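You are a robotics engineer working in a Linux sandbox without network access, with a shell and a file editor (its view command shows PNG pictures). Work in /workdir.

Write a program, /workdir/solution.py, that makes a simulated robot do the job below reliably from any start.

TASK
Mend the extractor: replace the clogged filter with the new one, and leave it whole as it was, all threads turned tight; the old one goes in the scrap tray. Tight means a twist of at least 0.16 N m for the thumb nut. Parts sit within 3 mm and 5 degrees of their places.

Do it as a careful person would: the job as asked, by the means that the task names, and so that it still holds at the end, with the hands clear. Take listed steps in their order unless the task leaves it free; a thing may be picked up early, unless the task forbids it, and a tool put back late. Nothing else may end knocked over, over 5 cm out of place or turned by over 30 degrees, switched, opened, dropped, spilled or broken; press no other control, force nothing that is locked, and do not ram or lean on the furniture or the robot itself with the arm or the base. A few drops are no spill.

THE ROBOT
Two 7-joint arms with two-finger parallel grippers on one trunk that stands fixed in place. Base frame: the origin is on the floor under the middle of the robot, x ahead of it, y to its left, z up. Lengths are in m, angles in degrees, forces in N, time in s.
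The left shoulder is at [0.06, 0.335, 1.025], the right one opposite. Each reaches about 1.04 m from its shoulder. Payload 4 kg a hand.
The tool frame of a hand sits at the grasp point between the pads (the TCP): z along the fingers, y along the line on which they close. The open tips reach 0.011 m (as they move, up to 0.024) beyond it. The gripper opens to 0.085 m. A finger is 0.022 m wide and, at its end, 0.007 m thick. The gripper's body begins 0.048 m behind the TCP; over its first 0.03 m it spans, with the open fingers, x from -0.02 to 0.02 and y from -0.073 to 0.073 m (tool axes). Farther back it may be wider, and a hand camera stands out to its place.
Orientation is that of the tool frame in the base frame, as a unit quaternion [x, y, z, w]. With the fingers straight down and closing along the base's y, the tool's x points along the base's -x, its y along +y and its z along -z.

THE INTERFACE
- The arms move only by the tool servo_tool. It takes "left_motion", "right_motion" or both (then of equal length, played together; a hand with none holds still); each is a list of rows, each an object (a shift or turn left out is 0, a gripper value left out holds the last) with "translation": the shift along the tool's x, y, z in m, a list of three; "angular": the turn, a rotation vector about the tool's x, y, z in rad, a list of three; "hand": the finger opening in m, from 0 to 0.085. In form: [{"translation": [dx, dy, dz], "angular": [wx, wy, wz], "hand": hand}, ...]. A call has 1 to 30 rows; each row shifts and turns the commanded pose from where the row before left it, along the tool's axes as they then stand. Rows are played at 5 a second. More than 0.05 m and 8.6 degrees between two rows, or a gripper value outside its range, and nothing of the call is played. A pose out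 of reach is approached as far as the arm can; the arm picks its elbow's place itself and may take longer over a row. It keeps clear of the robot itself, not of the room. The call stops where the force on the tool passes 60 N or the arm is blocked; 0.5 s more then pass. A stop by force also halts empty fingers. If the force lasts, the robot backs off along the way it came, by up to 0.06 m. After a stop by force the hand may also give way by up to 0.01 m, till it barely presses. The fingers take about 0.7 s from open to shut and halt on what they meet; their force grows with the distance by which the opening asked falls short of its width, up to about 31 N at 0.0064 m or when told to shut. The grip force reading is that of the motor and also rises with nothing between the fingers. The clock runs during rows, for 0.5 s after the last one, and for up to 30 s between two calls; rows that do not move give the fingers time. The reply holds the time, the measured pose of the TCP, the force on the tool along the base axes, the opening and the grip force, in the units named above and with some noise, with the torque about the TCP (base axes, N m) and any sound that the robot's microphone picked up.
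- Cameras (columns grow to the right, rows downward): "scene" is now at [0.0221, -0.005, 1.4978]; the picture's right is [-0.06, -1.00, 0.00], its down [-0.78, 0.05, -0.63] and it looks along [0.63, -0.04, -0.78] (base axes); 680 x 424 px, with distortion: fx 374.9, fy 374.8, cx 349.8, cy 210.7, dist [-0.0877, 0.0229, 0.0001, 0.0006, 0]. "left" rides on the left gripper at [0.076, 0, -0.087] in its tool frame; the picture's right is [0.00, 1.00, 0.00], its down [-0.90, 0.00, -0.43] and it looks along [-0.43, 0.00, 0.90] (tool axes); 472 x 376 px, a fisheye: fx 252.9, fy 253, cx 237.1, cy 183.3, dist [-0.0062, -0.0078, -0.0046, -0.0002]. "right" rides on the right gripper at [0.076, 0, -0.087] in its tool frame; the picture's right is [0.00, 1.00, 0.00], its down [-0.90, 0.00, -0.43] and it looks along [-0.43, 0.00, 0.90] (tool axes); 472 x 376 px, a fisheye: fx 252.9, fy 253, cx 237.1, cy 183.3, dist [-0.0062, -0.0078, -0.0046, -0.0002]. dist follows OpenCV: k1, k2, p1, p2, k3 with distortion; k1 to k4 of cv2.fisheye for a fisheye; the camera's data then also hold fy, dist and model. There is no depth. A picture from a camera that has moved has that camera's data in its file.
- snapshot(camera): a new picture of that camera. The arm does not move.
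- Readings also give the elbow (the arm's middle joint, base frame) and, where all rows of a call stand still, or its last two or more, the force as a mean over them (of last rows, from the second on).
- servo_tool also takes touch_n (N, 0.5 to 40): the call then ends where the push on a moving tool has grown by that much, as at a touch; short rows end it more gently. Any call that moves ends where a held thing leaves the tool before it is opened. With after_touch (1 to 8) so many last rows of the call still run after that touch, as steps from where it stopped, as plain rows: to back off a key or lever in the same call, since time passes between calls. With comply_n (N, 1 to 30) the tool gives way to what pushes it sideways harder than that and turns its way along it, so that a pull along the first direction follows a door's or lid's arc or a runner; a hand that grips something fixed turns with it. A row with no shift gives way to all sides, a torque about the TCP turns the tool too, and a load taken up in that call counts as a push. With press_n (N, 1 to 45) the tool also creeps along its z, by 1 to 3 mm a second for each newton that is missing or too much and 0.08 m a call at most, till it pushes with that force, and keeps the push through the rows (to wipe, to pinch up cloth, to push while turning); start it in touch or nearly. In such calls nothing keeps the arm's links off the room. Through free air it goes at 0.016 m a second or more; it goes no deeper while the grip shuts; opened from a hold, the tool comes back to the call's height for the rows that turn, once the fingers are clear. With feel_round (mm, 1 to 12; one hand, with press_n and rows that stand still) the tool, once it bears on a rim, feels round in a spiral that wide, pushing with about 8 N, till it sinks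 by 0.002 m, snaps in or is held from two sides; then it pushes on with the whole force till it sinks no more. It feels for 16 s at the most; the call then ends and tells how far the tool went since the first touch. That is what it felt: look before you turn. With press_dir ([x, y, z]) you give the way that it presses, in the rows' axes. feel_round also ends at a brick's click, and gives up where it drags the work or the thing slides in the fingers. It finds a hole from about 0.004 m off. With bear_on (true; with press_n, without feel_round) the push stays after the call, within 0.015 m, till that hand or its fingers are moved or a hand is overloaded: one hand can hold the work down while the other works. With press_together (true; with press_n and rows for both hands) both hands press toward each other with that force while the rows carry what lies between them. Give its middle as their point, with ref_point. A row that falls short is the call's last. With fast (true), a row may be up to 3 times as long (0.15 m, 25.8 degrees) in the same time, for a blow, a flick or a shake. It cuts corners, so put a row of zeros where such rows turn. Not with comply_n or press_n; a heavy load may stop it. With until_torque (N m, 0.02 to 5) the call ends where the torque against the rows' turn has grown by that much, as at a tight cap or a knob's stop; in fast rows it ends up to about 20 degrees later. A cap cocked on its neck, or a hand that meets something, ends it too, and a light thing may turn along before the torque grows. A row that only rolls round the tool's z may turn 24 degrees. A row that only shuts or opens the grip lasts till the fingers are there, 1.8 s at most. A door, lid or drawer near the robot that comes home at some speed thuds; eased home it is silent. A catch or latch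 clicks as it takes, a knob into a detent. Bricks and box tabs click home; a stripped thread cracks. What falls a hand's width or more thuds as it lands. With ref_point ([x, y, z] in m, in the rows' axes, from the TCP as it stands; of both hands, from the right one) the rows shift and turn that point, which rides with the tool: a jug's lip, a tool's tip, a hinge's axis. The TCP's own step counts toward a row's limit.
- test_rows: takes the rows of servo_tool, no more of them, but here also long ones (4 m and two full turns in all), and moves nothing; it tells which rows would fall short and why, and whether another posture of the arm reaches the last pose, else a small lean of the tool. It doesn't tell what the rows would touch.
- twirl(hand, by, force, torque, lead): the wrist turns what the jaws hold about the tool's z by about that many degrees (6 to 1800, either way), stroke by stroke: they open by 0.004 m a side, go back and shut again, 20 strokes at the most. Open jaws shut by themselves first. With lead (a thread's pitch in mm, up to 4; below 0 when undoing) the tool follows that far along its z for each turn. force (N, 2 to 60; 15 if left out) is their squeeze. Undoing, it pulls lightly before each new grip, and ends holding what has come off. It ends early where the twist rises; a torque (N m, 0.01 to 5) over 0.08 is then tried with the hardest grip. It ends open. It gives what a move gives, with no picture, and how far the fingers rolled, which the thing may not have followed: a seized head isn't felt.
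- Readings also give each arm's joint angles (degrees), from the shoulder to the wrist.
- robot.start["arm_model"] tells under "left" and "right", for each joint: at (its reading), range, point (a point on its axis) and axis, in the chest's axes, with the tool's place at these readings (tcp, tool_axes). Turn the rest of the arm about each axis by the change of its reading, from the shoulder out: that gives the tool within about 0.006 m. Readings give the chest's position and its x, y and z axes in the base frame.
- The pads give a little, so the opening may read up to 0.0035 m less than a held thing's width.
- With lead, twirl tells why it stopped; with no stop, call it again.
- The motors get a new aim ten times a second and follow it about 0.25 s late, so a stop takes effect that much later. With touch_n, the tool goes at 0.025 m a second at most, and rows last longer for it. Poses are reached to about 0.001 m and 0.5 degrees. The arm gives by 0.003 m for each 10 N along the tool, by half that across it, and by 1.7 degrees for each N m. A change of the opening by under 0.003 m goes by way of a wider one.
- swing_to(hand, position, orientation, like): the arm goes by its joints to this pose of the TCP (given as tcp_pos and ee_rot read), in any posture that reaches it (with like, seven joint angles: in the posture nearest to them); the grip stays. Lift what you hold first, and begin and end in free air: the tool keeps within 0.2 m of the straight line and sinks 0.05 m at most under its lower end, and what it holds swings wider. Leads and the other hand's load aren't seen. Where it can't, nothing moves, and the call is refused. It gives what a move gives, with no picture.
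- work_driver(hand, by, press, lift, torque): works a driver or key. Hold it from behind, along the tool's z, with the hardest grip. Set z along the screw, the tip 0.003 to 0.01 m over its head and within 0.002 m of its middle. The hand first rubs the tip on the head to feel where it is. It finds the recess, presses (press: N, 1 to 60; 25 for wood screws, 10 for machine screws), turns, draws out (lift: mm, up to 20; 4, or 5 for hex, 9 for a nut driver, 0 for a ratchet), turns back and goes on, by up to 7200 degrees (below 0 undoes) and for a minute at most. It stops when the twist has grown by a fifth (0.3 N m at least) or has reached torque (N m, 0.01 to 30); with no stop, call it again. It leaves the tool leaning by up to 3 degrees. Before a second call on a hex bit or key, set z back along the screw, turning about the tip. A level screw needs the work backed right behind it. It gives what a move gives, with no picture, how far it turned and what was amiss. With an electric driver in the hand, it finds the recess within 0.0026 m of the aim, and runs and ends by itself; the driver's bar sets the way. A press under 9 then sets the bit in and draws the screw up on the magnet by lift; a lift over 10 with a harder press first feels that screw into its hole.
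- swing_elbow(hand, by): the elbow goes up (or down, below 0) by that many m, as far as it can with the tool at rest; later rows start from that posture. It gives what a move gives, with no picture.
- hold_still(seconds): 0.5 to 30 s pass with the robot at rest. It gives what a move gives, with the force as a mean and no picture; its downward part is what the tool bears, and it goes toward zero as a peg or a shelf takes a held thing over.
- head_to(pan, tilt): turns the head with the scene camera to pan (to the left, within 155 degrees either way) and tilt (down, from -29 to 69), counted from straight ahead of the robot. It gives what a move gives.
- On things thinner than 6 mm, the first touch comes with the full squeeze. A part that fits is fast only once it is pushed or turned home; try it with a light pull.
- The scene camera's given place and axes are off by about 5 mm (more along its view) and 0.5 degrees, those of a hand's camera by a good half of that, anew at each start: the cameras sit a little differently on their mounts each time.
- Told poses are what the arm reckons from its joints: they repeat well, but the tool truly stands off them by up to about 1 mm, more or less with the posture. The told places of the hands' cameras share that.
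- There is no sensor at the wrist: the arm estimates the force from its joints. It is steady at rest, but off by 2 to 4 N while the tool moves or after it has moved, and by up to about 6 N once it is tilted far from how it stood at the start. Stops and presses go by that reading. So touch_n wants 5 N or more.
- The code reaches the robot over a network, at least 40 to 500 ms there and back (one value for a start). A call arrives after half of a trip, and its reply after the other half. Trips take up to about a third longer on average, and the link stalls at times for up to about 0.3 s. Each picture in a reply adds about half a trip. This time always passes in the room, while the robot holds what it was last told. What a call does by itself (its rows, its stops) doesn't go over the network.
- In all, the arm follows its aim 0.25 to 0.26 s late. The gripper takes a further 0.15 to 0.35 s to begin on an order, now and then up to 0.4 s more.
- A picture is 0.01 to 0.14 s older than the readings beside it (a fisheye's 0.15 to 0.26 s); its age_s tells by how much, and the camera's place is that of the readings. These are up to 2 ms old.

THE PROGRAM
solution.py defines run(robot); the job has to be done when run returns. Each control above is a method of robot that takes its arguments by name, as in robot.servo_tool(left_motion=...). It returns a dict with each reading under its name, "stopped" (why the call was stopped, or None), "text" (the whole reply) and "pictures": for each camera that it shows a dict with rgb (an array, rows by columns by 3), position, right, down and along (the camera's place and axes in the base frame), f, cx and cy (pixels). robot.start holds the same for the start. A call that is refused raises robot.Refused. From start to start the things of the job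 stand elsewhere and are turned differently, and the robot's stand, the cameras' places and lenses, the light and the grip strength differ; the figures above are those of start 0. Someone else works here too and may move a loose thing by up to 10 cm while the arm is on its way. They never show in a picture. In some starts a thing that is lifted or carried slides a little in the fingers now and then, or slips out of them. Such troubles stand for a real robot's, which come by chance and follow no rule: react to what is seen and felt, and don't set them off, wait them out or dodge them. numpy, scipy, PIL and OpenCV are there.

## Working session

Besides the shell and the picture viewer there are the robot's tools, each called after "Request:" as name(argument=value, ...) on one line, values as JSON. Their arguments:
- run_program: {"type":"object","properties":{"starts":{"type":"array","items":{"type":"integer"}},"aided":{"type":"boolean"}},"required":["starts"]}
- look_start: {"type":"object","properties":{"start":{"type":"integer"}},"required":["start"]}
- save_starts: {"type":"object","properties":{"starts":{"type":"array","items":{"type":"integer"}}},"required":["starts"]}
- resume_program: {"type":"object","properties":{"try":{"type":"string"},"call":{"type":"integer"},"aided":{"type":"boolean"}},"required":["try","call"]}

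Start 0 reads:
clock: 0.0
left_tcp_pos: [0.3996, 0.2292, 1.0969]
left_ee_rot: [0.002, 1.0, 0.0, -0.001]
left_contact_force: [0.0, 0.0, 0.0]
left_torque: [0.0, 0.0, 0.0]
left_finger_gap: 0.0851
left_grip_force: 0.0
left_joint angles: [-0.7, 6.6, -19.3, 90.5, 2.2, 83.3, 161.4]
left_elbow: [0.1059, 0.3359, 1.4431]
right_tcp_pos: [0.423, -0.1807, 1.0793]
right_ee_rot: [0.0, 1.0, 0.001, 0.0]
right_contact_force: [0.0, 0.0, 0.0]
right_torque: [0.0, 0.0, 0.0]
right_finger_gap: 0.0851
right_grip_force: 0.1
right_joint angles: [-19.9, 19.7, -59.0, 86.3, 16.9, 83.5, 140.6]
right_elbow: [0.1858, -0.385, 1.4229]
chest position: [-0.0002, 0.0, 1.0247]
chest axes: [[1.0, 0.0, 0.0], [0.0, 1.0, 0.0], [0.0, 0.0, 1.0]]
head pan, tilt: [-3.6, 51.0]
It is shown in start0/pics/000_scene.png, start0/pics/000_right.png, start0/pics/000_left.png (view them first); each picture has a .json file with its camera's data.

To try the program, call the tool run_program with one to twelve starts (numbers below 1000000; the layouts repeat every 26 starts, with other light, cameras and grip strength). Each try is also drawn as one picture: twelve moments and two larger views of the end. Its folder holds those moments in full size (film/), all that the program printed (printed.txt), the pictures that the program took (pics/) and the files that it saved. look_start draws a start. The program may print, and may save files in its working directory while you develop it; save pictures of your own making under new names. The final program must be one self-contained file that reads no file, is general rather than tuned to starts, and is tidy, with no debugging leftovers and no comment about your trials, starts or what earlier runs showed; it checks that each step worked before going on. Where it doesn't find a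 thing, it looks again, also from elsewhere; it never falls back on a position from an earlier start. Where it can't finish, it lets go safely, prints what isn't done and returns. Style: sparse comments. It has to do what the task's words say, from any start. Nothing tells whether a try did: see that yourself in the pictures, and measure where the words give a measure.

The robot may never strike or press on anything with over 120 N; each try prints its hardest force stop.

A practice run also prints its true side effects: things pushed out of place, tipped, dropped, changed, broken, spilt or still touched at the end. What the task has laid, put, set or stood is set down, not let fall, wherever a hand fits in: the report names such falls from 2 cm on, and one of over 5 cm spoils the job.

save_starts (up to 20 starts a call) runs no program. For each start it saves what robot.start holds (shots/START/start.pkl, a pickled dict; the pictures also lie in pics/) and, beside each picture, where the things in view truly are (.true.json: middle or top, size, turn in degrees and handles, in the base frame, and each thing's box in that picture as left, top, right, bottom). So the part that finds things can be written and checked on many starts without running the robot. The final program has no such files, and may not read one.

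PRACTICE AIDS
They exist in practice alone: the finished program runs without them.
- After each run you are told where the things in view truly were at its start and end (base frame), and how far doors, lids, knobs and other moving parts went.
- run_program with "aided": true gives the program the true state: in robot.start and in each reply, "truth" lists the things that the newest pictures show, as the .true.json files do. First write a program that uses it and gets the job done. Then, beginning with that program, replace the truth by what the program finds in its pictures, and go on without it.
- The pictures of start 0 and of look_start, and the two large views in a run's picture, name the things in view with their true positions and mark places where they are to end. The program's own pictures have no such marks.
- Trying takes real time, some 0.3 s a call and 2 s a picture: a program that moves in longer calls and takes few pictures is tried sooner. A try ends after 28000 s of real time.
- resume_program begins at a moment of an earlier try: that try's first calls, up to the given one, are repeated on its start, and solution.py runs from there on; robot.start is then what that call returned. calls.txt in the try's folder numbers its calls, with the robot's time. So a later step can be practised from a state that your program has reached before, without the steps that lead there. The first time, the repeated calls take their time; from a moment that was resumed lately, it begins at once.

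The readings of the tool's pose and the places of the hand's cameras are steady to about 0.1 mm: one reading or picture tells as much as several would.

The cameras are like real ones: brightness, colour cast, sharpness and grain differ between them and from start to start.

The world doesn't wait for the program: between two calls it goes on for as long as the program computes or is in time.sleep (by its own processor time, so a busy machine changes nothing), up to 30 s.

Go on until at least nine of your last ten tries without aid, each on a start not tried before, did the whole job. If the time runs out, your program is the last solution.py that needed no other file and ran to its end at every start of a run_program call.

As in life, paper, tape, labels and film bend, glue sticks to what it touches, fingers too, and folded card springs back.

```bash
cd /workdir; ls -laR . | head -50; cat start0/pics/*.json; nproc; free -g; python3 -c "import sys, cv2, numpy, scipy; print(sys.version, cv2.__version__, numpy.__version__, scipy.__version__)"
```

```text
.:
total 16
drwxr-xr-x  4 agent agent 4096 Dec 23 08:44 .
drwxr-xr-x 22 root  root  4096 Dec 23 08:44 ..
drwxr-xr-x  2 agent agent 4096 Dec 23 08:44 pics
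drwxr-xr-x  3 agent agent 4096 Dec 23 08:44 start0

./pics:
total 8
drwxr-xr-x 2 agent agent 4096 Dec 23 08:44 .
drwxr-xr-x 4 agent agent 4096 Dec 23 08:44 ..

./start0:
total 12
drwxr-xr-x 3 agent agent 4096 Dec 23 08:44 .
drwxr-xr-x 4 agent agent 4096 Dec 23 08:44 ..
drwxr-xr-x 2 agent agent 4096 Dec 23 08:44 pics

./start0/pics:
total 1000
drwxr-xr-x 2 agent agent   4096 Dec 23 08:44 .
drwxr-xr-x 3 agent agent   4096 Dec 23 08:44 ..
-rw-r--r-- 1 agent agent    275 Jan  1  1970 000_left.json
-rw-r--r-- 1 agent agent 279834 Jan  1  1970 000_left.png
-rw-r--r-- 1 agent agent    275 Jan  1  1970 000_right.json
-rw-r--r-- 1 agent agent 269179 Jan  1  1970 000_right.png
-rw-r--r-- 1 agent agent    274 Jan  1  1970 000_scene.json
-rw-r--r-- 1 agent agent 448344 Jan  1  1970 000_scene.png
{"position": [0.3229, 0.2295, 1.1841], "right": [0.0023, 1.0, 0.0002], "down": [0.9033, -0.0022, 0.4291], "along": [0.4291, -0.0008, -0.9033], "f": 252.9, "cx": 237.1, "cy": 183.3, "fy": 253.0, "dist": [-0.0062, -0.0078, -0.0046, -0.0002], "model": "fisheye", "age_s": 0.181}{"position": [0.3462, -0.1802, 1.1663], "right": [-0.0007, 1.0, 0.002], "down": [0.9029, -0.0002, 0.4299], "along": [0.4299, 0.0021, -0.9029], "f": 252.9, "cx": 237.1, "cy": 183.3, "fy": 253.0, "dist": [-0.0062, -0.0078, -0.0046, -0.0002], "model": "fisheye", "age_s": 0.202}{"position": [0.0221, -0.005, 1.4978], "right": [-0.0634, -0.998, 0.0], "down": [-0.7757, 0.0493, -0.6292], "along": [0.6279, -0.0399, -0.7772], "f": 374.9, "cx": 349.8, "cy": 210.7, "fy": 374.8, "dist": [-0.0877, 0.0229, 0.0001, 0.0006, 0], "model": "radial", "age_s": 0.1}2
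               total        used        free      shared  buff/cache   available
Mem:               3           0           3           0           0           3
Swap:              0           0           0
3.13.15 (main, Aug  5 2026, 12:25:43) [GCC 15.3.0] 4.12.0 2.3.5 1.16.1
```

View /workdir/start0/pics/000_scene.png

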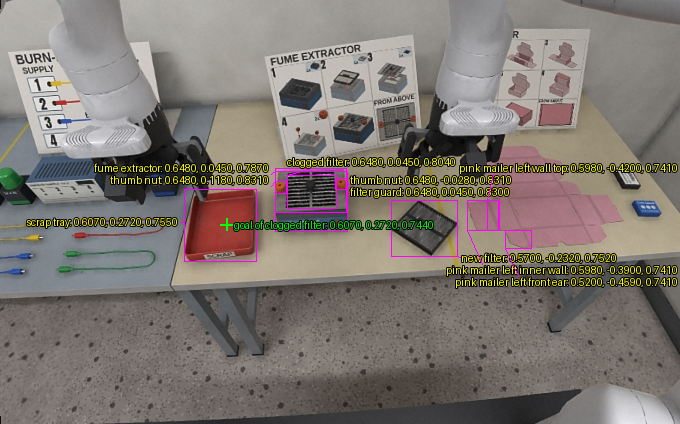

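View /workdir/start0/pics/000_right.png

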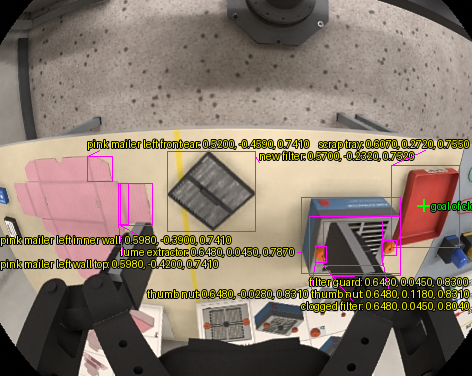

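View /workdir/start0/pics/000_left.png

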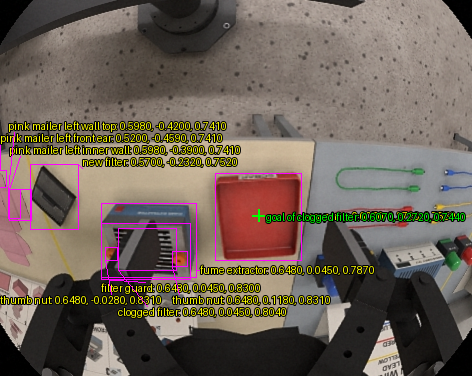

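Request:
save_starts(starts=[0,1,2,3,4,5,6,7,8,9,10,11,12,13,14,15,16,17,18,19])

```text
shots/0: start.pkl, pics/000_scene.true.json, pics/000_right.true.json, pics/000_left.true.json
shots/1: start.pkl, pics/000_scene.true.json, pics/000_right.true.json, pics/000_left.true.json
shots/2: start.pkl, pics/000_scene.true.json, pics/000_right.true.json, pics/000_left.true.json
shots/3: start.pkl, pics/000_scene.true.json, pics/000_right.true.json, pics/000_left.true.json
shots/4: start.pkl, pics/000_scene.true.json, pics/000_right.true.json, pics/000_left.true.json
shots/5: start.pkl, pics/000_scene.true.json, pics/000_right.true.json, pics/000_left.true.json
shots/6: start.pkl, pics/000_scene.true.json, pics/000_right.true.json, pics/000_left.true.json
shots/7: start.pkl, pics/000_scene.true.json, pics/000_right.true.json, pics/000_left.true.json
shots/8: start.pkl, pics/000_scene.true.json, pics/000_right.true.json, pics/000_left.true.json
shots/9: start.pkl, pics/000_scene.true.json, pics/000_right.true.json, pics/000_left.true.json
shots/10: start.pkl, pics/000_scene.true.json, pics/000_right.true.json, pics/000_left.true.json
shots/11: start.pkl, pics/000_scene.true.json, pics/000_right.true.json, pics/000_left.true.json
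shots/12: start.pkl, pics/000_scene.true.json, pics/000_right.true.json, pics/000_left.true.json
shots/13: start.pkl, pics/000_scene.true.json, pics/000_right.true.json, pics/000_left.true.json
shots/14: start.pkl, pics/000_scene.true.json, pics/000_right.true.json, pics/000_left.true.json
shots/15: start.pkl, pics/000_scene.true.json, pics/000_right.true.json, pics/000_left.true.json
shots/16: start.pkl, pics/000_scene.true.json, pics/000_right.true.json, pics/000_left.true.json
shots/17: start.pkl, pics/000_scene.true.json, pics/000_right.true.json, pics/000_left.true.json
shots/18: start.pkl, pics/000_scene.true.json, pics/000_right.true.json, pics/000_left.true.json
shots/19: start.pkl, pics/000_scene.true.json, pics/000_right.true.json, pics/000_left.true.json
```

```bash
cd /workdir; ls shots/0 shots/0/pics; cat shots/0/pics/000_scene.true.json; echo; python3 -c "
import pickle
s=pickle.load(open('shots/0/start.pkl','rb'))
for k,v in s.items():
    if k=='pictures':
        for c,p in v.items(): print(c,{a:(b if a!='rgb' else b.shape) for a,b in p.items()})
    else: print(k,repr(v))
"
```

```text
shots/0:
pics
start.pkl

shots/0/pics:
000_left.json
000_left.png
000_left.true.json
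000_right.json
000_right.png
000_right.true.json
000_scene.json
000_scene.png
000_scene.true.json
{"time_s": 0.0, "things": [{"name": "new filter", "centre": [0.57, -0.232, 0.752], "size": [0.118, 0.118, 0.024], "yaw": 46.0, "tilt": 0, "foot_top_z": [0.74, 0.764], "box": [391, 200, 457, 256]}, {"name": "filter guard", "centre": [0.648, 0.045, 0.83], "size": [0.166, 0.132, 0.024], "yaw": -90.0, "tilt": 0, "foot_top_z": [0.818, 0.842], "box": [275, 168, 346, 212]}, {"name": "thumb nut", "centre": [0.648, 0.118, 0.831], "size": [0.026, 0.026, 0.018], "yaw": -90.0, "tilt": 0, "foot_top_z": [0.822, 0.84], "box": [275, 181, 286, 193]}, {"name": "thumb nut", "centre": [0.648, -0.028, 0.831], "size": [0.026, 0.026, 0.018], "yaw": -90.0, "tilt": 0, "foot_top_z": [0.822, 0.84], "box": [335, 178, 346, 189]}, {"name": "clogged filter", "centre": [0.648, 0.045, 0.804], "size": [0.118, 0.118, 0.024], "yaw": -90.0, "tilt": 0, "foot_top_z": [0.792, 0.816], "box": [287, 175, 336, 208]}, {"name": "scrap", "top": [0.607, 0.272, 0.744], "size": [0.154, 0.184], "yaw": -86.0}, {"name": "scrap tray", "centre": [0.607, 0.272, 0.755], "size": [0.16, 0.19, 0.03], "yaw": -86.0, "tilt": 0, "foot_top_z": [0.74, 0.77], "box": [184, 189, 256, 261]}, {"name": "pink mailer left inner wall", "centre": [0.598, -0.39, 0.741], "handles": [[0.598, -0.369, 0.741]], "moves": "turns", "axis": [1.0, 0.0, 0.0], "pivot": [0.598, -0.417, 0.741], "now": -0.0, "shut_open": [90.0, 0.0], "box": [467, 200, 498, 230]}, {"name": "fume extractor", "centre": [0.648, 0.045, 0.787], "size": [0.168, 0.136, 0.094], "yaw": -90.0, "tilt": 0, "foot_top_z": [0.74, 0.834], "box": [275, 171, 347, 231]}, {"name": "pink mailer left front ear", "centre": [0.52, -0.459, 0.741], "handles": [[0.524, -0.443, 0.741]], "moves": "turns", "axis":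 [1.0, 0.0, 0.0], "pivot": [0.518, -0.482, 0.741], "now": -0.0, "shut_open": [90.0, 0.0], "box": [505, 230, 531, 248]}, {"name": "pink mailer left wall top", "centre": [0.598, -0.42, 0.741], "moves": "turns", "axis": [1.0, 0.0, 0.0], "pivot": [0.598, -0.422, 0.741], "now": -0.0, "shut_open": [90.0, 0.0], "box": [487, 200, 499, 230]}]}
stopped None
text 'clock: 0.0\nleft_tcp_pos: [0.3996, 0.2292, 1.0969]\nleft_ee_rot: [0.002, 1.0, 0.0, -0.001]\nleft_contact_force: [0.0, 0.0, 0.0]\nleft_torque: [0.0, 0.0, 0.0]\nleft_finger_gap: 0.0851\nleft_grip_force: 0.0\nleft_joint angles: [-0.7, 6.6, -19.3, 90.5, 2.2, 83.3, 161.4]\nleft_elbow: [0.1059, 0.3359, 1.4431]\nright_tcp_pos: [0.423, -0.1807, 1.0793]\nright_ee_rot: [0.0, 1.0, 0.001, 0.0]\nright_contact_force: [0.0, 0.0, 0.0]\nright_torque: [0.0, 0.0, 0.0]\nright_finger_gap: 0.0851\nright_grip_force: 0.1\nright_joint angles: [-19.9, 19.7, -59.0, 86.3, 16.9, 83.5, 140.6]\nright_elbow: [0.1858, -0.385, 1.4229]\nchest position: [-0.0002, 0.0, 1.0247]\nchest axes: [[1.0, 0.0, 0.0], [0.0, 1.0, 0.0], [0.0, 0.0, 1.0]]\nhead pan, tilt: [-3.6, 51.0]'
clock 0.0
left_tcp_pos [0.3996, 0.2292, 1.0969]
left_ee_rot [0.002, 1.0, 0.0, -0.001]
left_contact_force [0.0, 0.0, 0.0]
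left_torque [0.0, 0.0, 0.0]
left_finger_gap 0.0851
left_grip_force 0.0
left_joint angles [-0.7, 6.6, -19.3, 90.5, 2.2, 83.3, 161.4]
left_elbow [0.1059, 0.3359, 1.4431]
right_tcp_pos [0.423, -0.1807, 1.0793]
right_ee_rot [0.0, 1.0, 0.001, 0.0]
right_contact_force [0.0, 0.0, 0.0]
right_torque [0.0, 0.0, 0.0]
right_finger_gap 0.0851
right_grip_force 0.1
right_joint angles [-19.9, 19.7, -59.0, 86.3, 16.9, 83.5, 140.6]
right_elbow [0.1858, -0.385, 1.4229]
chest position [-0.0002, 0.0, 1.0247]
chest axes [[1.0, 0.0, 0.0], [0.0, 1.0, 0.0], [0.0, 0.0, 1.0]]
head pan, tilt [-3.6, 51.0]
scene {'position': array([ 0.0221, -0.005 ,  1.4978]), 'right': array([-0.0634, -0.998 ,  0.    ]), 'down': array([-0.7757,  0.0493, -0.6292]), 'along': array([ 0.6279, -0.0399, -0.7772]), 'f': 374.9, 'cx': 349.8, 'cy': 210.7, 'fy': 374.8, 'dist': array([-0.0877,  0.0229,  0.0001,  0.0006,  0.    ]), 'model': 'radial', 'age_s': 0.1, 'rgb': (424, 680, 3)}
right {'position': array([ 0.3462, -0.1802,  1.1663]), 'right': array([-7.e-04,  1.e+00,  2.e-03]), 'down': array([ 9.029e-01, -2.000e-04,  4.299e-01]), 'along': array([ 0.4299,  0.0021, -0.9029]), 'f': 252.9, 'cx': 237.1, 'cy': 183.3, 'fy': 253.0, 'dist': array([-0.0062, -0.0078, -0.0046, -0.0002]), 'model': 'fisheye', 'age_s': 0.202, 'rgb': (376, 472, 3)}
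left {'position': array([0.3229, 0.2295, 1.1841]), 'right': array([2.3e-03, 1.0e+00, 2.0e-04]), 'down': array([ 0.9033, -0.0022,  0.4291]), 'along': array([ 4.291e-01, -8.000e-04, -9.033e-01]), 'f': 252.9, 'cx': 237.1, 'cy': 183.3, 'fy': 253.0, 'dist': array([-0.0062, -0.0078, -0.0046, -0.0002]), 'model': 'fisheye', 'age_s': 0.181, 'rgb': (376, 472, 3)}
arm_model {'left': {'at': [-0.67, 6.62, -19.33, 90.51, 2.16, 83.29, 161.4], 'range': [[-175.0, 175.0], [-126.0, 126.0], [-175.0, 175.0], [2.0, 145.0], [-175.0, 175.0], [-117.0, 117.0], [-175.0, 175.0]], 'point': [[0.06, 0.33, -0.1284], [0.0599, 0.3354, 0.0], [0.0841, 0.342, 0.209], [0.1064, 0.3363, 0.4182], [0.3003, 0.2636, 0.3939], [0.3998, 0.2295, 0.3815], [0.3996, 0.2293, 0.214]], 'axis': [[0.0, 0.0, -1.0], [-0.0117, 0.9999, 0.0], [0.1154, 0.0014, 0.9933], [0.3177, 0.9474, -0.0382], [0.9401, -0.3199, -0.1176], [0.3221, 0.9467, -0.0007], [-0.0009, -0.0004, -1.0]], 'slides': [False, False, False, False, False, False, False], 'tcp': [0.3995, 0.2292, 0.072], 'tool_axes': [[-1.0, 0.0032, 0.0009], [0.0032, 1.0, -0.0004], [-0.0009, -0.0004, -1.0]]}, 'right': {'at': [-19.93, 19.73, -58.95, 86.3, 16.87, 83.46, 140.55], 'range': [[-175.0, 175.0], [-126.0, 126.0], [-175.0, 175.0], [2.0, 145.0], [-175.0, 175.0], [-117.0, 117.0], [-175.0, 175.0]], 'point': [[0.06, -0.33, -0.1284], [0.0582, -0.3351, 0.0], [0.1228, -0.3653, 0.198], [0.1859, -0.3846, 0.3979], [0.3421, -0.2482, 0.3762], [0.4232, -0.1812, 0.3642], [0.4231, -0.1809, 0.1967]], 'axis': [[0.0, 0.0, 1.0], [0.3408, 0.9401, 0.0], [-0.3175, 0.1151, -0.9413], [-0.5823, 0.7597, 0.2893], [-0.7673, -0.6312, 0.1131], [-0.6352, 0.7723, 0.001], [-0.0001, -0.0014, 1.0]], 'slides': [False, False, False, False, False, False, False], 'tcp': [0.4232, -0.1807, 0.0547], 'tool_axes': [[-1.0,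 0.0003, -0.0001], [0.0003, 1.0, 0.0014], [0.0001, 0.0014, -1.0]]}}
```

Request:
save_starts(starts=[20,21,22,23,24,25])

```text
shots/20: start.pkl, pics/000_scene.true.json, pics/000_right.true.json, pics/000_left.true.json
shots/21: start.pkl, pics/000_scene.true.json, pics/000_right.true.json, pics/000_left.true.json
shots/22: start.pkl, pics/000_scene.true.json, pics/000_right.true.json, pics/000_left.true.json
shots/23: start.pkl, pics/000_scene.true.json, pics/000_right.true.json, pics/000_left.true.json
shots/24: start.pkl, pics/000_scene.true.json, pics/000_right.true.json, pics/000_left.true.json
shots/25: start.pkl, pics/000_scene.true.json, pics/000_right.true.json, pics/000_left.true.json
```

```bash
cd /workdir; mkdir -p dev; cat > dev/ov.py <<'E'
import pickle, json, numpy as np, cv2
ims=[]
for i in range(26):
    s=pickle.load(open(f'shots/{i}/start.pkl','rb'))
    T={}
    for c in ['scene','left','right']:
        for t in json.load(open(f'shots/{i}/pics/000_{c}.true.json'))['things']:
            T[(t['name'],tuple(t.get('centre',[])))]=t
    print(i,'head',s['head pan, tilt'],'L',s['left_tcp_pos'],'R',s['right_tcp_pos'], 'chest', s['chest position'])
    for (n,c),t in sorted(T.items()):
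        if any(k in n for k in ['filter','nut','scrap tray','extractor']): print('    ',n,c,t['size'],t['yaw'])
    print('      others:',sorted(set(n for n,c in T if not any(k in n for k in ['filter','nut','scrap','extractor']))))
    im=s['pictures']['scene']['rgb'][:,:,::-1].copy()
    cv2.putText(im,str(i),(10,400),0,1.2,(0,255,255),2)
    ims.append(im)
ims+= [ims[0]*0]
for k in range(3):
    cv2.imwrite(f'dev/ov{k}.png',np.vstack([np.hstack(ims[k*9+r*3:k*9+r*3+3]) for r in range(3)]))
E
python3 dev/ov.py
```

```text
0 head [-3.6, 51.0] L [0.3996, 0.2292, 1.0969] R [0.423, -0.1807, 1.0793] chest [-0.0002, 0.0, 1.0247]
     clogged filter (0.648, 0.045, 0.804) [0.118, 0.118, 0.024] -90.0
     filter guard (0.648, 0.045, 0.83) [0.166, 0.132, 0.024] -90.0
     fume extractor (0.648, 0.045, 0.787) [0.168, 0.136, 0.094] -90.0
     new filter (0.57, -0.232, 0.752) [0.118, 0.118, 0.024] 46.0
     scrap tray (0.607, 0.272, 0.755) [0.16, 0.19, 0.03] -86.0
     thumb nut (0.648, -0.028, 0.831) [0.026, 0.026, 0.018] -90.0
     thumb nut (0.648, 0.118, 0.831) [0.026, 0.026, 0.018] -90.0
      others: ['pink mailer left front ear', 'pink mailer left inner wall', 'pink mailer left wall top']
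1 head [-1.8, 50.8] L [0.5086, 0.1893, 1.0116] R [0.4948, -0.2253, 1.0287] chest [-0.0001, 0.0, 1.0249]
     clogged filter (0.648, 0.045, 0.804) [0.118, 0.118, 0.024] -90.0
     filter guard (0.648, 0.045, 0.83) [0.166, 0.132, 0.024] -90.0
     fume extractor (0.648, 0.045, 0.787) [0.168, 0.136, 0.094] -90.0
     new filter (0.613, -0.253, 0.752) [0.118, 0.118, 0.024] 132.0
     scrap tray (0.594, 0.245, 0.755) [0.16, 0.19, 0.03] -77.0
     thumb nut (0.648, -0.028, 0.831) [0.026, 0.026, 0.018] -90.0
     thumb nut (0.648, 0.118, 0.831) [0.026, 0.026, 0.018] -90.0
      others: ['green lead', 'leaflet', 'pink mailer left back ear', 'pink mailer left front ear', 'pink mailer left inner wall', 'pink mailer left outer wall', 'pink mailer left wall top', 'red lead']
2 head [-9.5, 42.1] L [0.4423, 0.127, 1.0786] R [0.5029, -0.2063, 1.0547] chest [0.0, -0.0, 1.0248]
     clogged filter (0.698, -0.055, 0.804) [0.118, 0.118, 0.024] -90.0
     filter guard (0.698, -0.055, 0.83) [0.166, 0.132, 0.024] -90.0
     fume extractor (0.698, -0.055, 0.787) [0.168, 0.136, 0.094] -90.0
     new filter (0.706, -0.274, 0.752) [0.118, 0.118, 0.024] 174.0
     scrap tray (0.71, 0.158, 0.755) [0.16, 0.19, 0.03] -96.0
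     thumb nut (0.698, -0.128, 0.831) [0.026, 0.026, 0.018] -90.0
     thumb nut (0.698, 0.018, 0.831) [0.026, 0.026, 0.018] -90.0
      others: ['pink mailer left inner wall']
3 head [3.1, 50.4] L [0.49, 0.2344, 1.0532] R [0.4768, -0.262, 1.0306] chest [-0.0001, 0.0001, 1.0248]
     clogged filter (0.698, -0.005, 0.804) [0.118, 0.118, 0.024] -90.0
     filter guard (0.698, -0.005, 0.83) [0.166, 0.132, 0.024] -90.0
     fume extractor (0.698, -0.005, 0.787) [0.168, 0.136, 0.094] -90.0
     new filter (0.611, -0.206, 0.752) [0.118, 0.118, 0.024] 24.0
     scrap tray (0.651, 0.186, 0.755) [0.16, 0.19, 0.03] -82.0
     thumb nut (0.698, -0.078, 0.831) [0.026, 0.026, 0.018] -90.0
     thumb nut (0.698, 0.068, 0.831) [0.026, 0.026, 0.018] -90.0
      others: ['green lead', 'pink mailer left front ear', 'pink mailer left inner wall', 'pink mailer left outer wall', 'pink mailer left wall top', 'red lead']
4 head [-3.4, 49.3] L [0.5159, 0.1712, 1.041] R [0.4532, -0.3006, 1.0334] chest [0.0001, 0.0, 1.0249]
     clogged filter (0.698, -0.055, 0.804) [0.118, 0.118, 0.024] -90.0
     filter guard (0.698, -0.055, 0.83) [0.166, 0.132, 0.024] -90.0
     fume extractor (0.698, -0.055, 0.787) [0.168, 0.136, 0.094] -90.0
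     new filter (0.71, -0.299, 0.752) [0.118, 0.118, 0.024] -6.0
     scrap tray (0.629, 0.15, 0.755) [0.16, 0.19, 0.03] -87.0
     thumb nut (0.698, -0.128, 0.831) [0.026, 0.026, 0.018] -90.0
     thumb nut (0.698, 0.018, 0.831) [0.026, 0.026, 0.018] -90.0
      others: ['green lead', 'pink mailer left front ear', 'pink mailer left inner wall', 'pink mailer left outer wall', 'pink mailer left wall top', 'red lead']
5 head [-3.8, 50.3] L [0.4228, 0.1817, 1.0676] R [0.4981, -0.2179, 1.028] chest [0.0, -0.0001, 1.0247]
     clogged filter (0.648, -0.005, 0.804) [0.118, 0.118, 0.024] -90.0
     filter guard (0.648, -0.005, 0.83) [0.166, 0.132, 0.024] -90.0
     fume extractor (0.648, -0.005, 0.787) [0.168, 0.136, 0.094] -90.0
     new filter (0.768, -0.233, 0.752) [0.118, 0.118, 0.024] -75.0
     scrap tray (0.605, 0.22, 0.755) [0.16, 0.19, 0.03] -93.0
     thumb nut (0.648, -0.078, 0.831) [0.026, 0.026, 0.018] -90.0
     thumb nut (0.648, 0.068, 0.831) [0.026, 0.026, 0.018] -90.0
      others: ['green lead', 'pink mailer left back ear', 'pink mailer left front ear', 'pink mailer left inner wall', 'pink mailer left outer wall', 'pink mailer left wall top']
6 head [-11.7, 46.0] L [0.5088, 0.1894, 1.0254] R [0.4828, -0.2507, 1.0707] chest [0.0001, -0.0, 1.0248]
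     clogged filter (0.698, -0.005, 0.804) [0.118, 0.118, 0.024] -90.0
     filter guard (0.698, -0.005, 0.83) [0.166, 0.132, 0.024] -90.0
     fume extractor (0.698, -0.005, 0.787) [0.168, 0.136, 0.094] -90.0
     new filter (0.631, -0.26, 0.752) [0.118, 0.118, 0.024] -149.0
     scrap tray (0.684, 0.213, 0.755) [0.16, 0.19, 0.03] -85.0
     thumb nut (0.698, -0.078, 0.831) [0.026, 0.026, 0.018] -90.0
     thumb nut (0.698, 0.068, 0.831) [0.026, 0.026, 0.018] -90.0
      others: ['green lead', 'pink mailer left front ear', 'pink mailer left inner wall', 'pink mailer left outer wall', 'pink mailer left wall top', 'red lead']
7 head [-14.6, 46.9] L [0.4236, 0.1792, 1.1044] R [0.4969, -0.2204, 1.0574] chest [0.0001, -0.0001, 1.0246]
     clogged filter (0.698, -0.055, 0.804) [0.118, 0.118, 0.024] -90.0
     filter guard (0.698, -0.055, 0.83) [0.166, 0.132, 0.024] -90.0
     fume extractor (0.698, -0.055, 0.787) [0.168, 0.136, 0.094] -90.0
     new filter (0.75, -0.286, 0.752) [0.118, 0.118, 0.024] 127.0
     thumb nut (0.698, -0.128, 0.831) [0.026, 0.026, 0.018] -90.0
     thumb nut (0.698, 0.018, 0.831) [0.026, 0.026, 0.018] -90.0
      others: ['pink mailer left inner wall']
8 head [3.6, 55.9] L [0.432, 0.1572, 1.0903] R [0.4585, -0.2921, 1.0947] chest [0.0, 0.0, 1.0248]
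     clogged filter (0.698, -0.055, 0.804) [0.118, 0.118, 0.024] -90.0
     filter guard (0.698, -0.055, 0.83) [0.166, 0.132, 0.024] -90.0
     new filter (0.643, -0.341, 0.752) [0.118, 0.118, 0.024] -37.0
     scrap tray (0.705, 0.133, 0.755) [0.16, 0.19, 0.03] -89.0
     thumb nut (0.698, -0.128, 0.831) [0.026, 0.026, 0.018] -90.0
     thumb nut (0.698, 0.018, 0.831) [0.026, 0.026, 0.018] -90.0
      others: ['pink mailer left inner wall']
9 head [-0.6, 43.6] L [0.5168, 0.1685, 1.0101] R [0.4889, -0.2391, 1.038] chest [-0.0001, 0.0002, 1.0248]
     clogged filter (0.648, -0.055, 0.804) [0.118, 0.118, 0.024] -90.0
     filter guard (0.648, -0.055, 0.83) [0.166, 0.132, 0.024] -90.0
     fume extractor (0.648, -0.055, 0.787) [0.168, 0.136, 0.094] -90.0
     new filter (0.603, -0.299, 0.752) [0.118, 0.118, 0.024] 10.0
     scrap tray (0.687, 0.148, 0.755) [0.16, 0.19, 0.03] -85.0
     thumb nut (0.648, -0.128, 0.831) [0.026, 0.026, 0.018] -90.0
     thumb nut (0.648, 0.018, 0.831) [0.026, 0.026, 0.018] -90.0
      others: ['green lead', 'pink mailer left front ear', 'pink mailer left inner wall', 'pink mailer left outer wall', 'pink mailer left wall top', 'red lead']
10 head [-0.9, 51.1] L [0.4461, 0.1113, 1.0671] R [0.4764, -0.2606, 1.0816] chest [-0.0, -0.0, 1.0247]
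     clogged filter (0.648, -0.055, 0.804) [0.118, 0.118, 0.024] -90.0
     filter guard (0.648, -0.055, 0.83) [0.166, 0.132, 0.024] -90.0
     fume extractor (0.648, -0.055, 0.787) [0.168, 0.136, 0.094] -90.0
     new filter (0.644, -0.257, 0.752) [0.118, 0.118, 0.024] -132.0
     scrap tray (0.576, 0.166, 0.755) [0.16, 0.19, 0.03] -89.0
     thumb nut (0.648, -0.128, 0.831) [0.026, 0.026, 0.018] -90.0
     thumb nut (0.648, 0.018, 0.831) [0.026, 0.026, 0.018] -90.0
      others: ['pink mailer left inner wall', 'pink mailer left wall top']
11 head [-1.0, 50.9] L [0.424, 0.1775, 1.0739] R [0.4355, -0.1474, 1.1126] chest [0.0002, 0.0003, 1.0248]
     clogged filter (0.598, 0.045, 0.804) [0.118, 0.118, 0.024] -90.0
     filter guard (0.598, 0.045, 0.83) [0.166, 0.132, 0.024] -90.0
     fume extractor (0.598, 0.045, 0.787) [0.168, 0.136, 0.094] -90.0
     new filter (0.587, -0.255, 0.752) [0.118, 0.118, 0.024] 91.0
     scrap tray (0.683, 0.256, 0.755) [0.16, 0.19, 0.03] -97.0
     thumb nut (0.598, -0.028, 0.831) [0.026, 0.026, 0.018] -90.0
     thumb nut (0.598, 0.118, 0.831) [0.026, 0.026, 0.018] -90.0
      others: []
12 head [-4.1, 52.2] L [0.4517, 0.086, 1.0325] R [0.4501, -0.3048, 1.0748] chest [0.0002, -0.0001, 1.0247]
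     clogged filter (0.598, -0.105, 0.804) [0.118, 0.118, 0.024] -90.0
     filter guard (0.598, -0.105, 0.83) [0.166, 0.132, 0.024] -90.0
     fume extractor (0.598, -0.105, 0.787) [0.168, 0.136, 0.094] -90.0
     new filter (0.641, -0.327, 0.752) [0.118, 0.118, 0.024] -80.0
     scrap tray (0.577, 0.078, 0.755) [0.16, 0.19, 0.03] -92.0
     thumb nut (0.598, -0.178, 0.831) [0.026, 0.026, 0.018] -90.0
     thumb nut (0.598, -0.032, 0.831) [0.026, 0.026, 0.018] -90.0
      others: ['green lead', 'pink mailer left inner wall', 'pink mailer left wall top', 'red lead']
13 head [6.8, 52.8] L [0.4329, 0.1549, 1.058] R [0.438, -0.1431, 1.0552] chest [0.0001, -0.0, 1.0248]
     clogged filter (0.648, -0.005, 0.804) [0.118, 0.118, 0.024] -90.0
     filter guard (0.648, -0.005, 0.83) [0.166, 0.132, 0.024] -90.0
     fume extractor (0.648, -0.005, 0.787) [0.168, 0.136, 0.094] -90.0
     new filter (0.588, -0.224, 0.752) [0.118, 0.118, 0.024] 73.0
     scrap tray (0.61, 0.203, 0.755) [0.16, 0.19, 0.03] -100.0
     thumb nut (0.648, -0.078, 0.831) [0.026, 0.026, 0.018] -90.0
     thumb nut (0.648, 0.068, 0.831) [0.026, 0.026, 0.018] -90.0
      others: []
14 head [-6.8, 48.4] L [0.4458, 0.1128, 1.0345] R [0.466, -0.2798, 1.055] chest [0.0, -0.0001, 1.0248]
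     clogged filter (0.698, -0.055, 0.804) [0.118, 0.118, 0.024] -90.0
     filter guard (0.698, -0.055, 0.83) [0.166, 0.132, 0.024] -90.0
     fume extractor (0.698, -0.055, 0.787) [0.168, 0.136, 0.094] -90.0
     new filter (0.693, -0.258, 0.752) [0.118, 0.118, 0.024] -148.0
     scrap tray (0.679, 0.134, 0.755) [0.16, 0.19, 0.03] -93.0
     thumb nut (0.698, -0.128, 0.831) [0.026, 0.026, 0.018] -90.0
     thumb nut (0.698, 0.018, 0.831) [0.026, 0.026, 0.018] -90.0
      others: ['green lead', 'pink mailer left front ear', 'pink mailer left inner wall', 'pink mailer left wall top']
15 head [-4.8, 49.4] L [0.4438, 0.1235, 1.0966] R [0.4812, -0.2523, 1.0114] chest [-0.0, 0.0, 1.0248]
     clogged filter (0.698, -0.055, 0.804) [0.118, 0.118, 0.024] -90.0
     filter guard (0.698, -0.055, 0.83) [0.166, 0.132, 0.024] -90.0
     fume extractor (0.698, -0.055, 0.787) [0.168, 0.136, 0.094] -90.0
     new filter (0.718, -0.3, 0.752) [0.118, 0.118, 0.024] -130.0
     scrap tray (0.632, 0.147, 0.755) [0.16, 0.19, 0.03] -94.0
     thumb nut (0.698, -0.128, 0.831) [0.026, 0.026, 0.018] -90.0
     thumb nut (0.698, 0.018, 0.831) [0.026, 0.026, 0.018] -90.0
      others: ['pink mailer left front ear', 'pink mailer left inner wall', 'pink mailer left outer wall', 'pink mailer left wall top']
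16 head [4.0, 48.4] L [0.4615, 0.2874, 1.0217] R [0.532, -0.1107, 1.0099] chest [-0.0001, -0.0001, 1.0248]
     clogged filter (0.698, 0.095, 0.804) [0.118, 0.118, 0.024] -90.0
     filter guard (0.698, 0.095, 0.83) [0.166, 0.132, 0.024] -90.0
     fume extractor (0.698, 0.095, 0.787) [0.168, 0.136, 0.094] -90.0
     new filter (0.714, -0.141, 0.752) [0.118, 0.118, 0.024] 9.0
     scrap tray (0.635, 0.276, 0.755) [0.16, 0.19, 0.03] -91.0
     thumb nut (0.698, 0.022, 0.831) [0.026, 0.026, 0.018] -90.0
     thumb nut (0.698, 0.168, 0.831) [0.026, 0.026, 0.018] -90.0
      others: ['green lead', 'pink mailer left back ear', 'pink mailer left front ear', 'pink mailer left inner wall', 'pink mailer left outer wall', 'pink mailer left wall top']
17 head [6.6, 35.9] L [0.4418, 0.1273, 1.0543] R [0.474, -0.2654, 1.0528] chest [0.0001, -0.0002, 1.025]
     clogged filter (0.698, -0.005, 0.804) [0.118, 0.118, 0.024] -90.0
     filter guard (0.698, -0.005, 0.83) [0.166, 0.132, 0.024] -90.0
     fume extractor (0.698, -0.005, 0.787) [0.168, 0.136, 0.094] -90.0
     new filter (0.704, -0.318, 0.752) [0.118, 0.118, 0.024] 125.0
     scrap tray (0.731, 0.188, 0.755) [0.16, 0.19, 0.03] -89.0
     thumb nut (0.698, -0.078, 0.831) [0.026, 0.026, 0.018] -90.0
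     thumb nut (0.698, 0.068, 0.831) [0.026, 0.026, 0.018] -90.0
      others: ['pink mailer left front ear', 'pink mailer left inner wall', 'pink mailer left outer wall', 'pink mailer left wall top']
18 head [-0.6, 50.6] L [0.4475, 0.1068, 1.0842] R [0.4094, -0.2094, 1.08] chest [0.0001, -0.0, 1.0249]
     clogged filter (0.648, -0.055, 0.804) [0.118, 0.118, 0.024] -90.0
     filter guard (0.648, -0.055, 0.83) [0.166, 0.132, 0.024] -90.0
     fume extractor (0.648, -0.055, 0.787) [0.168, 0.136, 0.094] -90.0
     new filter (0.618, -0.256, 0.752) [0.118, 0.118, 0.024] -129.0
     scrap tray (0.578, 0.173, 0.755) [0.16, 0.19, 0.03] -89.0
     thumb nut (0.648, -0.128, 0.831) [0.026, 0.026, 0.018] -90.0
     thumb nut (0.648, 0.018, 0.831) [0.026, 0.026, 0.018] -90.0
      others: []
19 head [-2.9, 52.0] L [0.5083, 0.1919, 1.0136] R [0.4193, -0.1883, 1.1141] chest [0.0001, -0.0001, 1.0249]
     clogged filter (0.598, -0.005, 0.804) [0.118, 0.118, 0.024] -90.0
     filter guard (0.598, -0.005, 0.83) [0.166, 0.132, 0.024] -90.0
     fume extractor (0.598, -0.005, 0.787) [0.168, 0.136, 0.094] -90.0
     new filter (0.552, -0.275, 0.752) [0.118, 0.118, 0.024] 64.0
     scrap tray (0.614, 0.221, 0.755) [0.16, 0.19, 0.03] -90.0
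     thumb nut (0.598, -0.078, 0.831) [0.026, 0.026, 0.018] -90.0
     thumb nut (0.598, 0.068, 0.831) [0.026, 0.026, 0.018] -90.0
      others: ['green lead', 'red lead']
20 head [-0.6, 51.0] L [0.4283, 0.1678, 1.0643] R [0.4962, -0.2216, 1.031] chest [0.0, 0.0, 1.0247]
     clogged filter (0.648, -0.005, 0.804) [0.118, 0.118, 0.024] -90.0
     filter guard (0.648, -0.005, 0.83) [0.166, 0.132, 0.024] -90.0
     fume extractor (0.648, -0.005, 0.787) [0.168, 0.136, 0.094] -90.0
     new filter (0.593, -0.23, 0.752) [0.118, 0.118, 0.024] -35.0
     scrap tray (0.601, 0.204, 0.755) [0.16, 0.19, 0.03] -79.0
     thumb nut (0.648, -0.078, 0.831) [0.026, 0.026, 0.018] -90.0
     thumb nut (0.648, 0.068, 0.831) [0.026, 0.026, 0.018] -90.0
      others: ['pink mailer left back ear', 'pink mailer left front ear', 'pink mailer left inner wall', 'pink mailer left outer wall', 'pink mailer left wall top']
21 head [-9.7, 53.5] L [0.422, 0.1826, 1.0818] R [0.4864, -0.2414, 1.0589] chest [0.0001, -0.0001, 1.0247]
     clogged filter (0.598, -0.055, 0.804) [0.118, 0.118, 0.024] -90.0
     filter guard (0.598, -0.055, 0.83) [0.166, 0.132, 0.024] -90.0
     fume extractor (0.598, -0.055, 0.787) [0.168, 0.136, 0.094] -90.0
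     new filter (0.557, -0.276, 0.752) [0.118, 0.118, 0.024] -35.0
     scrap tray (0.589, 0.173, 0.755) [0.16, 0.19, 0.03] -88.0
     thumb nut (0.598, -0.128, 0.831) [0.026, 0.026, 0.018] -90.0
     thumb nut (0.598, 0.018, 0.831) [0.026, 0.026, 0.018] -90.0
      others: ['green lead', 'pink mailer left front ear', 'pink mailer left inner wall', 'pink mailer left outer wall', 'pink mailer left wall top', 'red lead']
22 head [-3.9, 47.8] L [0.4267, 0.1714, 1.0794] R [0.4991, -0.2144, 1.0579] chest [-0.0, 0.0, 1.0249]
     clogged filter (0.698, 0.045, 0.804) [0.118, 0.118, 0.024] -90.0
     filter guard (0.698, 0.045, 0.83) [0.166, 0.132, 0.024] -90.0
     fume extractor (0.698, 0.045, 0.787) [0.168, 0.136, 0.094] -90.0
     new filter (0.759, -0.212, 0.752) [0.118, 0.118, 0.024] 140.0
     scrap tray (0.72, 0.242, 0.755) [0.16, 0.19, 0.03] -101.0
     thumb nut (0.698, -0.028, 0.831) [0.026, 0.026, 0.018] -90.0
     thumb nut (0.698, 0.118, 0.831) [0.026, 0.026, 0.018] -90.0
      others: ['pink mailer left front ear', 'pink mailer left inner wall', 'pink mailer left outer wall', 'pink mailer left wall top']
23 head [6.4, 42.5] L [0.4551, 0.2967, 1.0672] R [0.5259, -0.1357, 1.0265] chest [-0.0, -0.0001, 1.0248]
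     clogged filter (0.698, 0.095, 0.804) [0.118, 0.118, 0.024] -90.0
     filter guard (0.698, 0.095, 0.83) [0.166, 0.132, 0.024] -90.0
     fume extractor (0.698, 0.095, 0.787) [0.168, 0.136, 0.094] -90.0
     new filter (0.715, -0.133, 0.752) [0.118, 0.118, 0.024] 107.0
     scrap tray (0.641, 0.321, 0.755) [0.16, 0.19, 0.03] -93.0
     thumb nut (0.698, 0.022, 0.831) [0.026, 0.026, 0.018] -90.0
     thumb nut (0.698, 0.168, 0.831) [0.026, 0.026, 0.018] -90.0
      others: ['green lead', 'pink mailer left back ear', 'pink mailer left front ear', 'pink mailer left inner wall', 'pink mailer left outer wall', 'pink mailer left wall top']
24 head [-3.9, 50.5] L [0.4376, 0.1419, 1.0742] R [0.5107, -0.1852, 1.0198] chest [-0.0001, -0.0002, 1.0247]
     clogged filter (0.648, -0.005, 0.804) [0.118, 0.118, 0.024] -90.0
     filter guard (0.648, -0.005, 0.83) [0.166, 0.132, 0.024] -90.0
     fume extractor (0.648, -0.005, 0.787) [0.168, 0.136, 0.094] -90.0
     new filter (0.664, -0.253, 0.752) [0.118, 0.118, 0.024] 35.0
     scrap tray (0.603, 0.192, 0.755) [0.16, 0.19, 0.03] -97.0
     thumb nut (0.648, -0.078, 0.831) [0.026, 0.026, 0.018] -90.0
     thumb nut (0.648, 0.068, 0.831) [0.026, 0.026, 0.018] -90.0
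      others: ['pink mailer left front ear', 'pink mailer left inner wall', 'pink mailer left outer wall', 'pink mailer left wall top']
25 head [-5.8, 48.3] L [0.5211, 0.1519, 1.008] R [0.4491, -0.3065, 1.0503] chest [-0.0001, -0.0001, 1.0247]
     clogged filter (0.698, -0.105, 0.804) [0.118, 0.118, 0.024] -90.0
     filter guard (0.698, -0.105, 0.83) [0.166, 0.132, 0.024] -90.0
     fume extractor (0.698, -0.105, 0.787) [0.168, 0.136, 0.094] -90.0
     new filter (0.736, -0.309, 0.752) [0.118, 0.118, 0.024] 88.0
     scrap tray (0.673, 0.096, 0.755) [0.16, 0.19, 0.03] -95.0
     thumb nut (0.698, -0.178, 0.831) [0.026, 0.026, 0.018] -90.0
     thumb nut (0.698, -0.032, 0.831) [0.026, 0.026, 0.018] -90.0
      others: ['green lead', 'green plug', 'pink mailer left front ear', 'pink mailer left inner wall', 'red lead']
```

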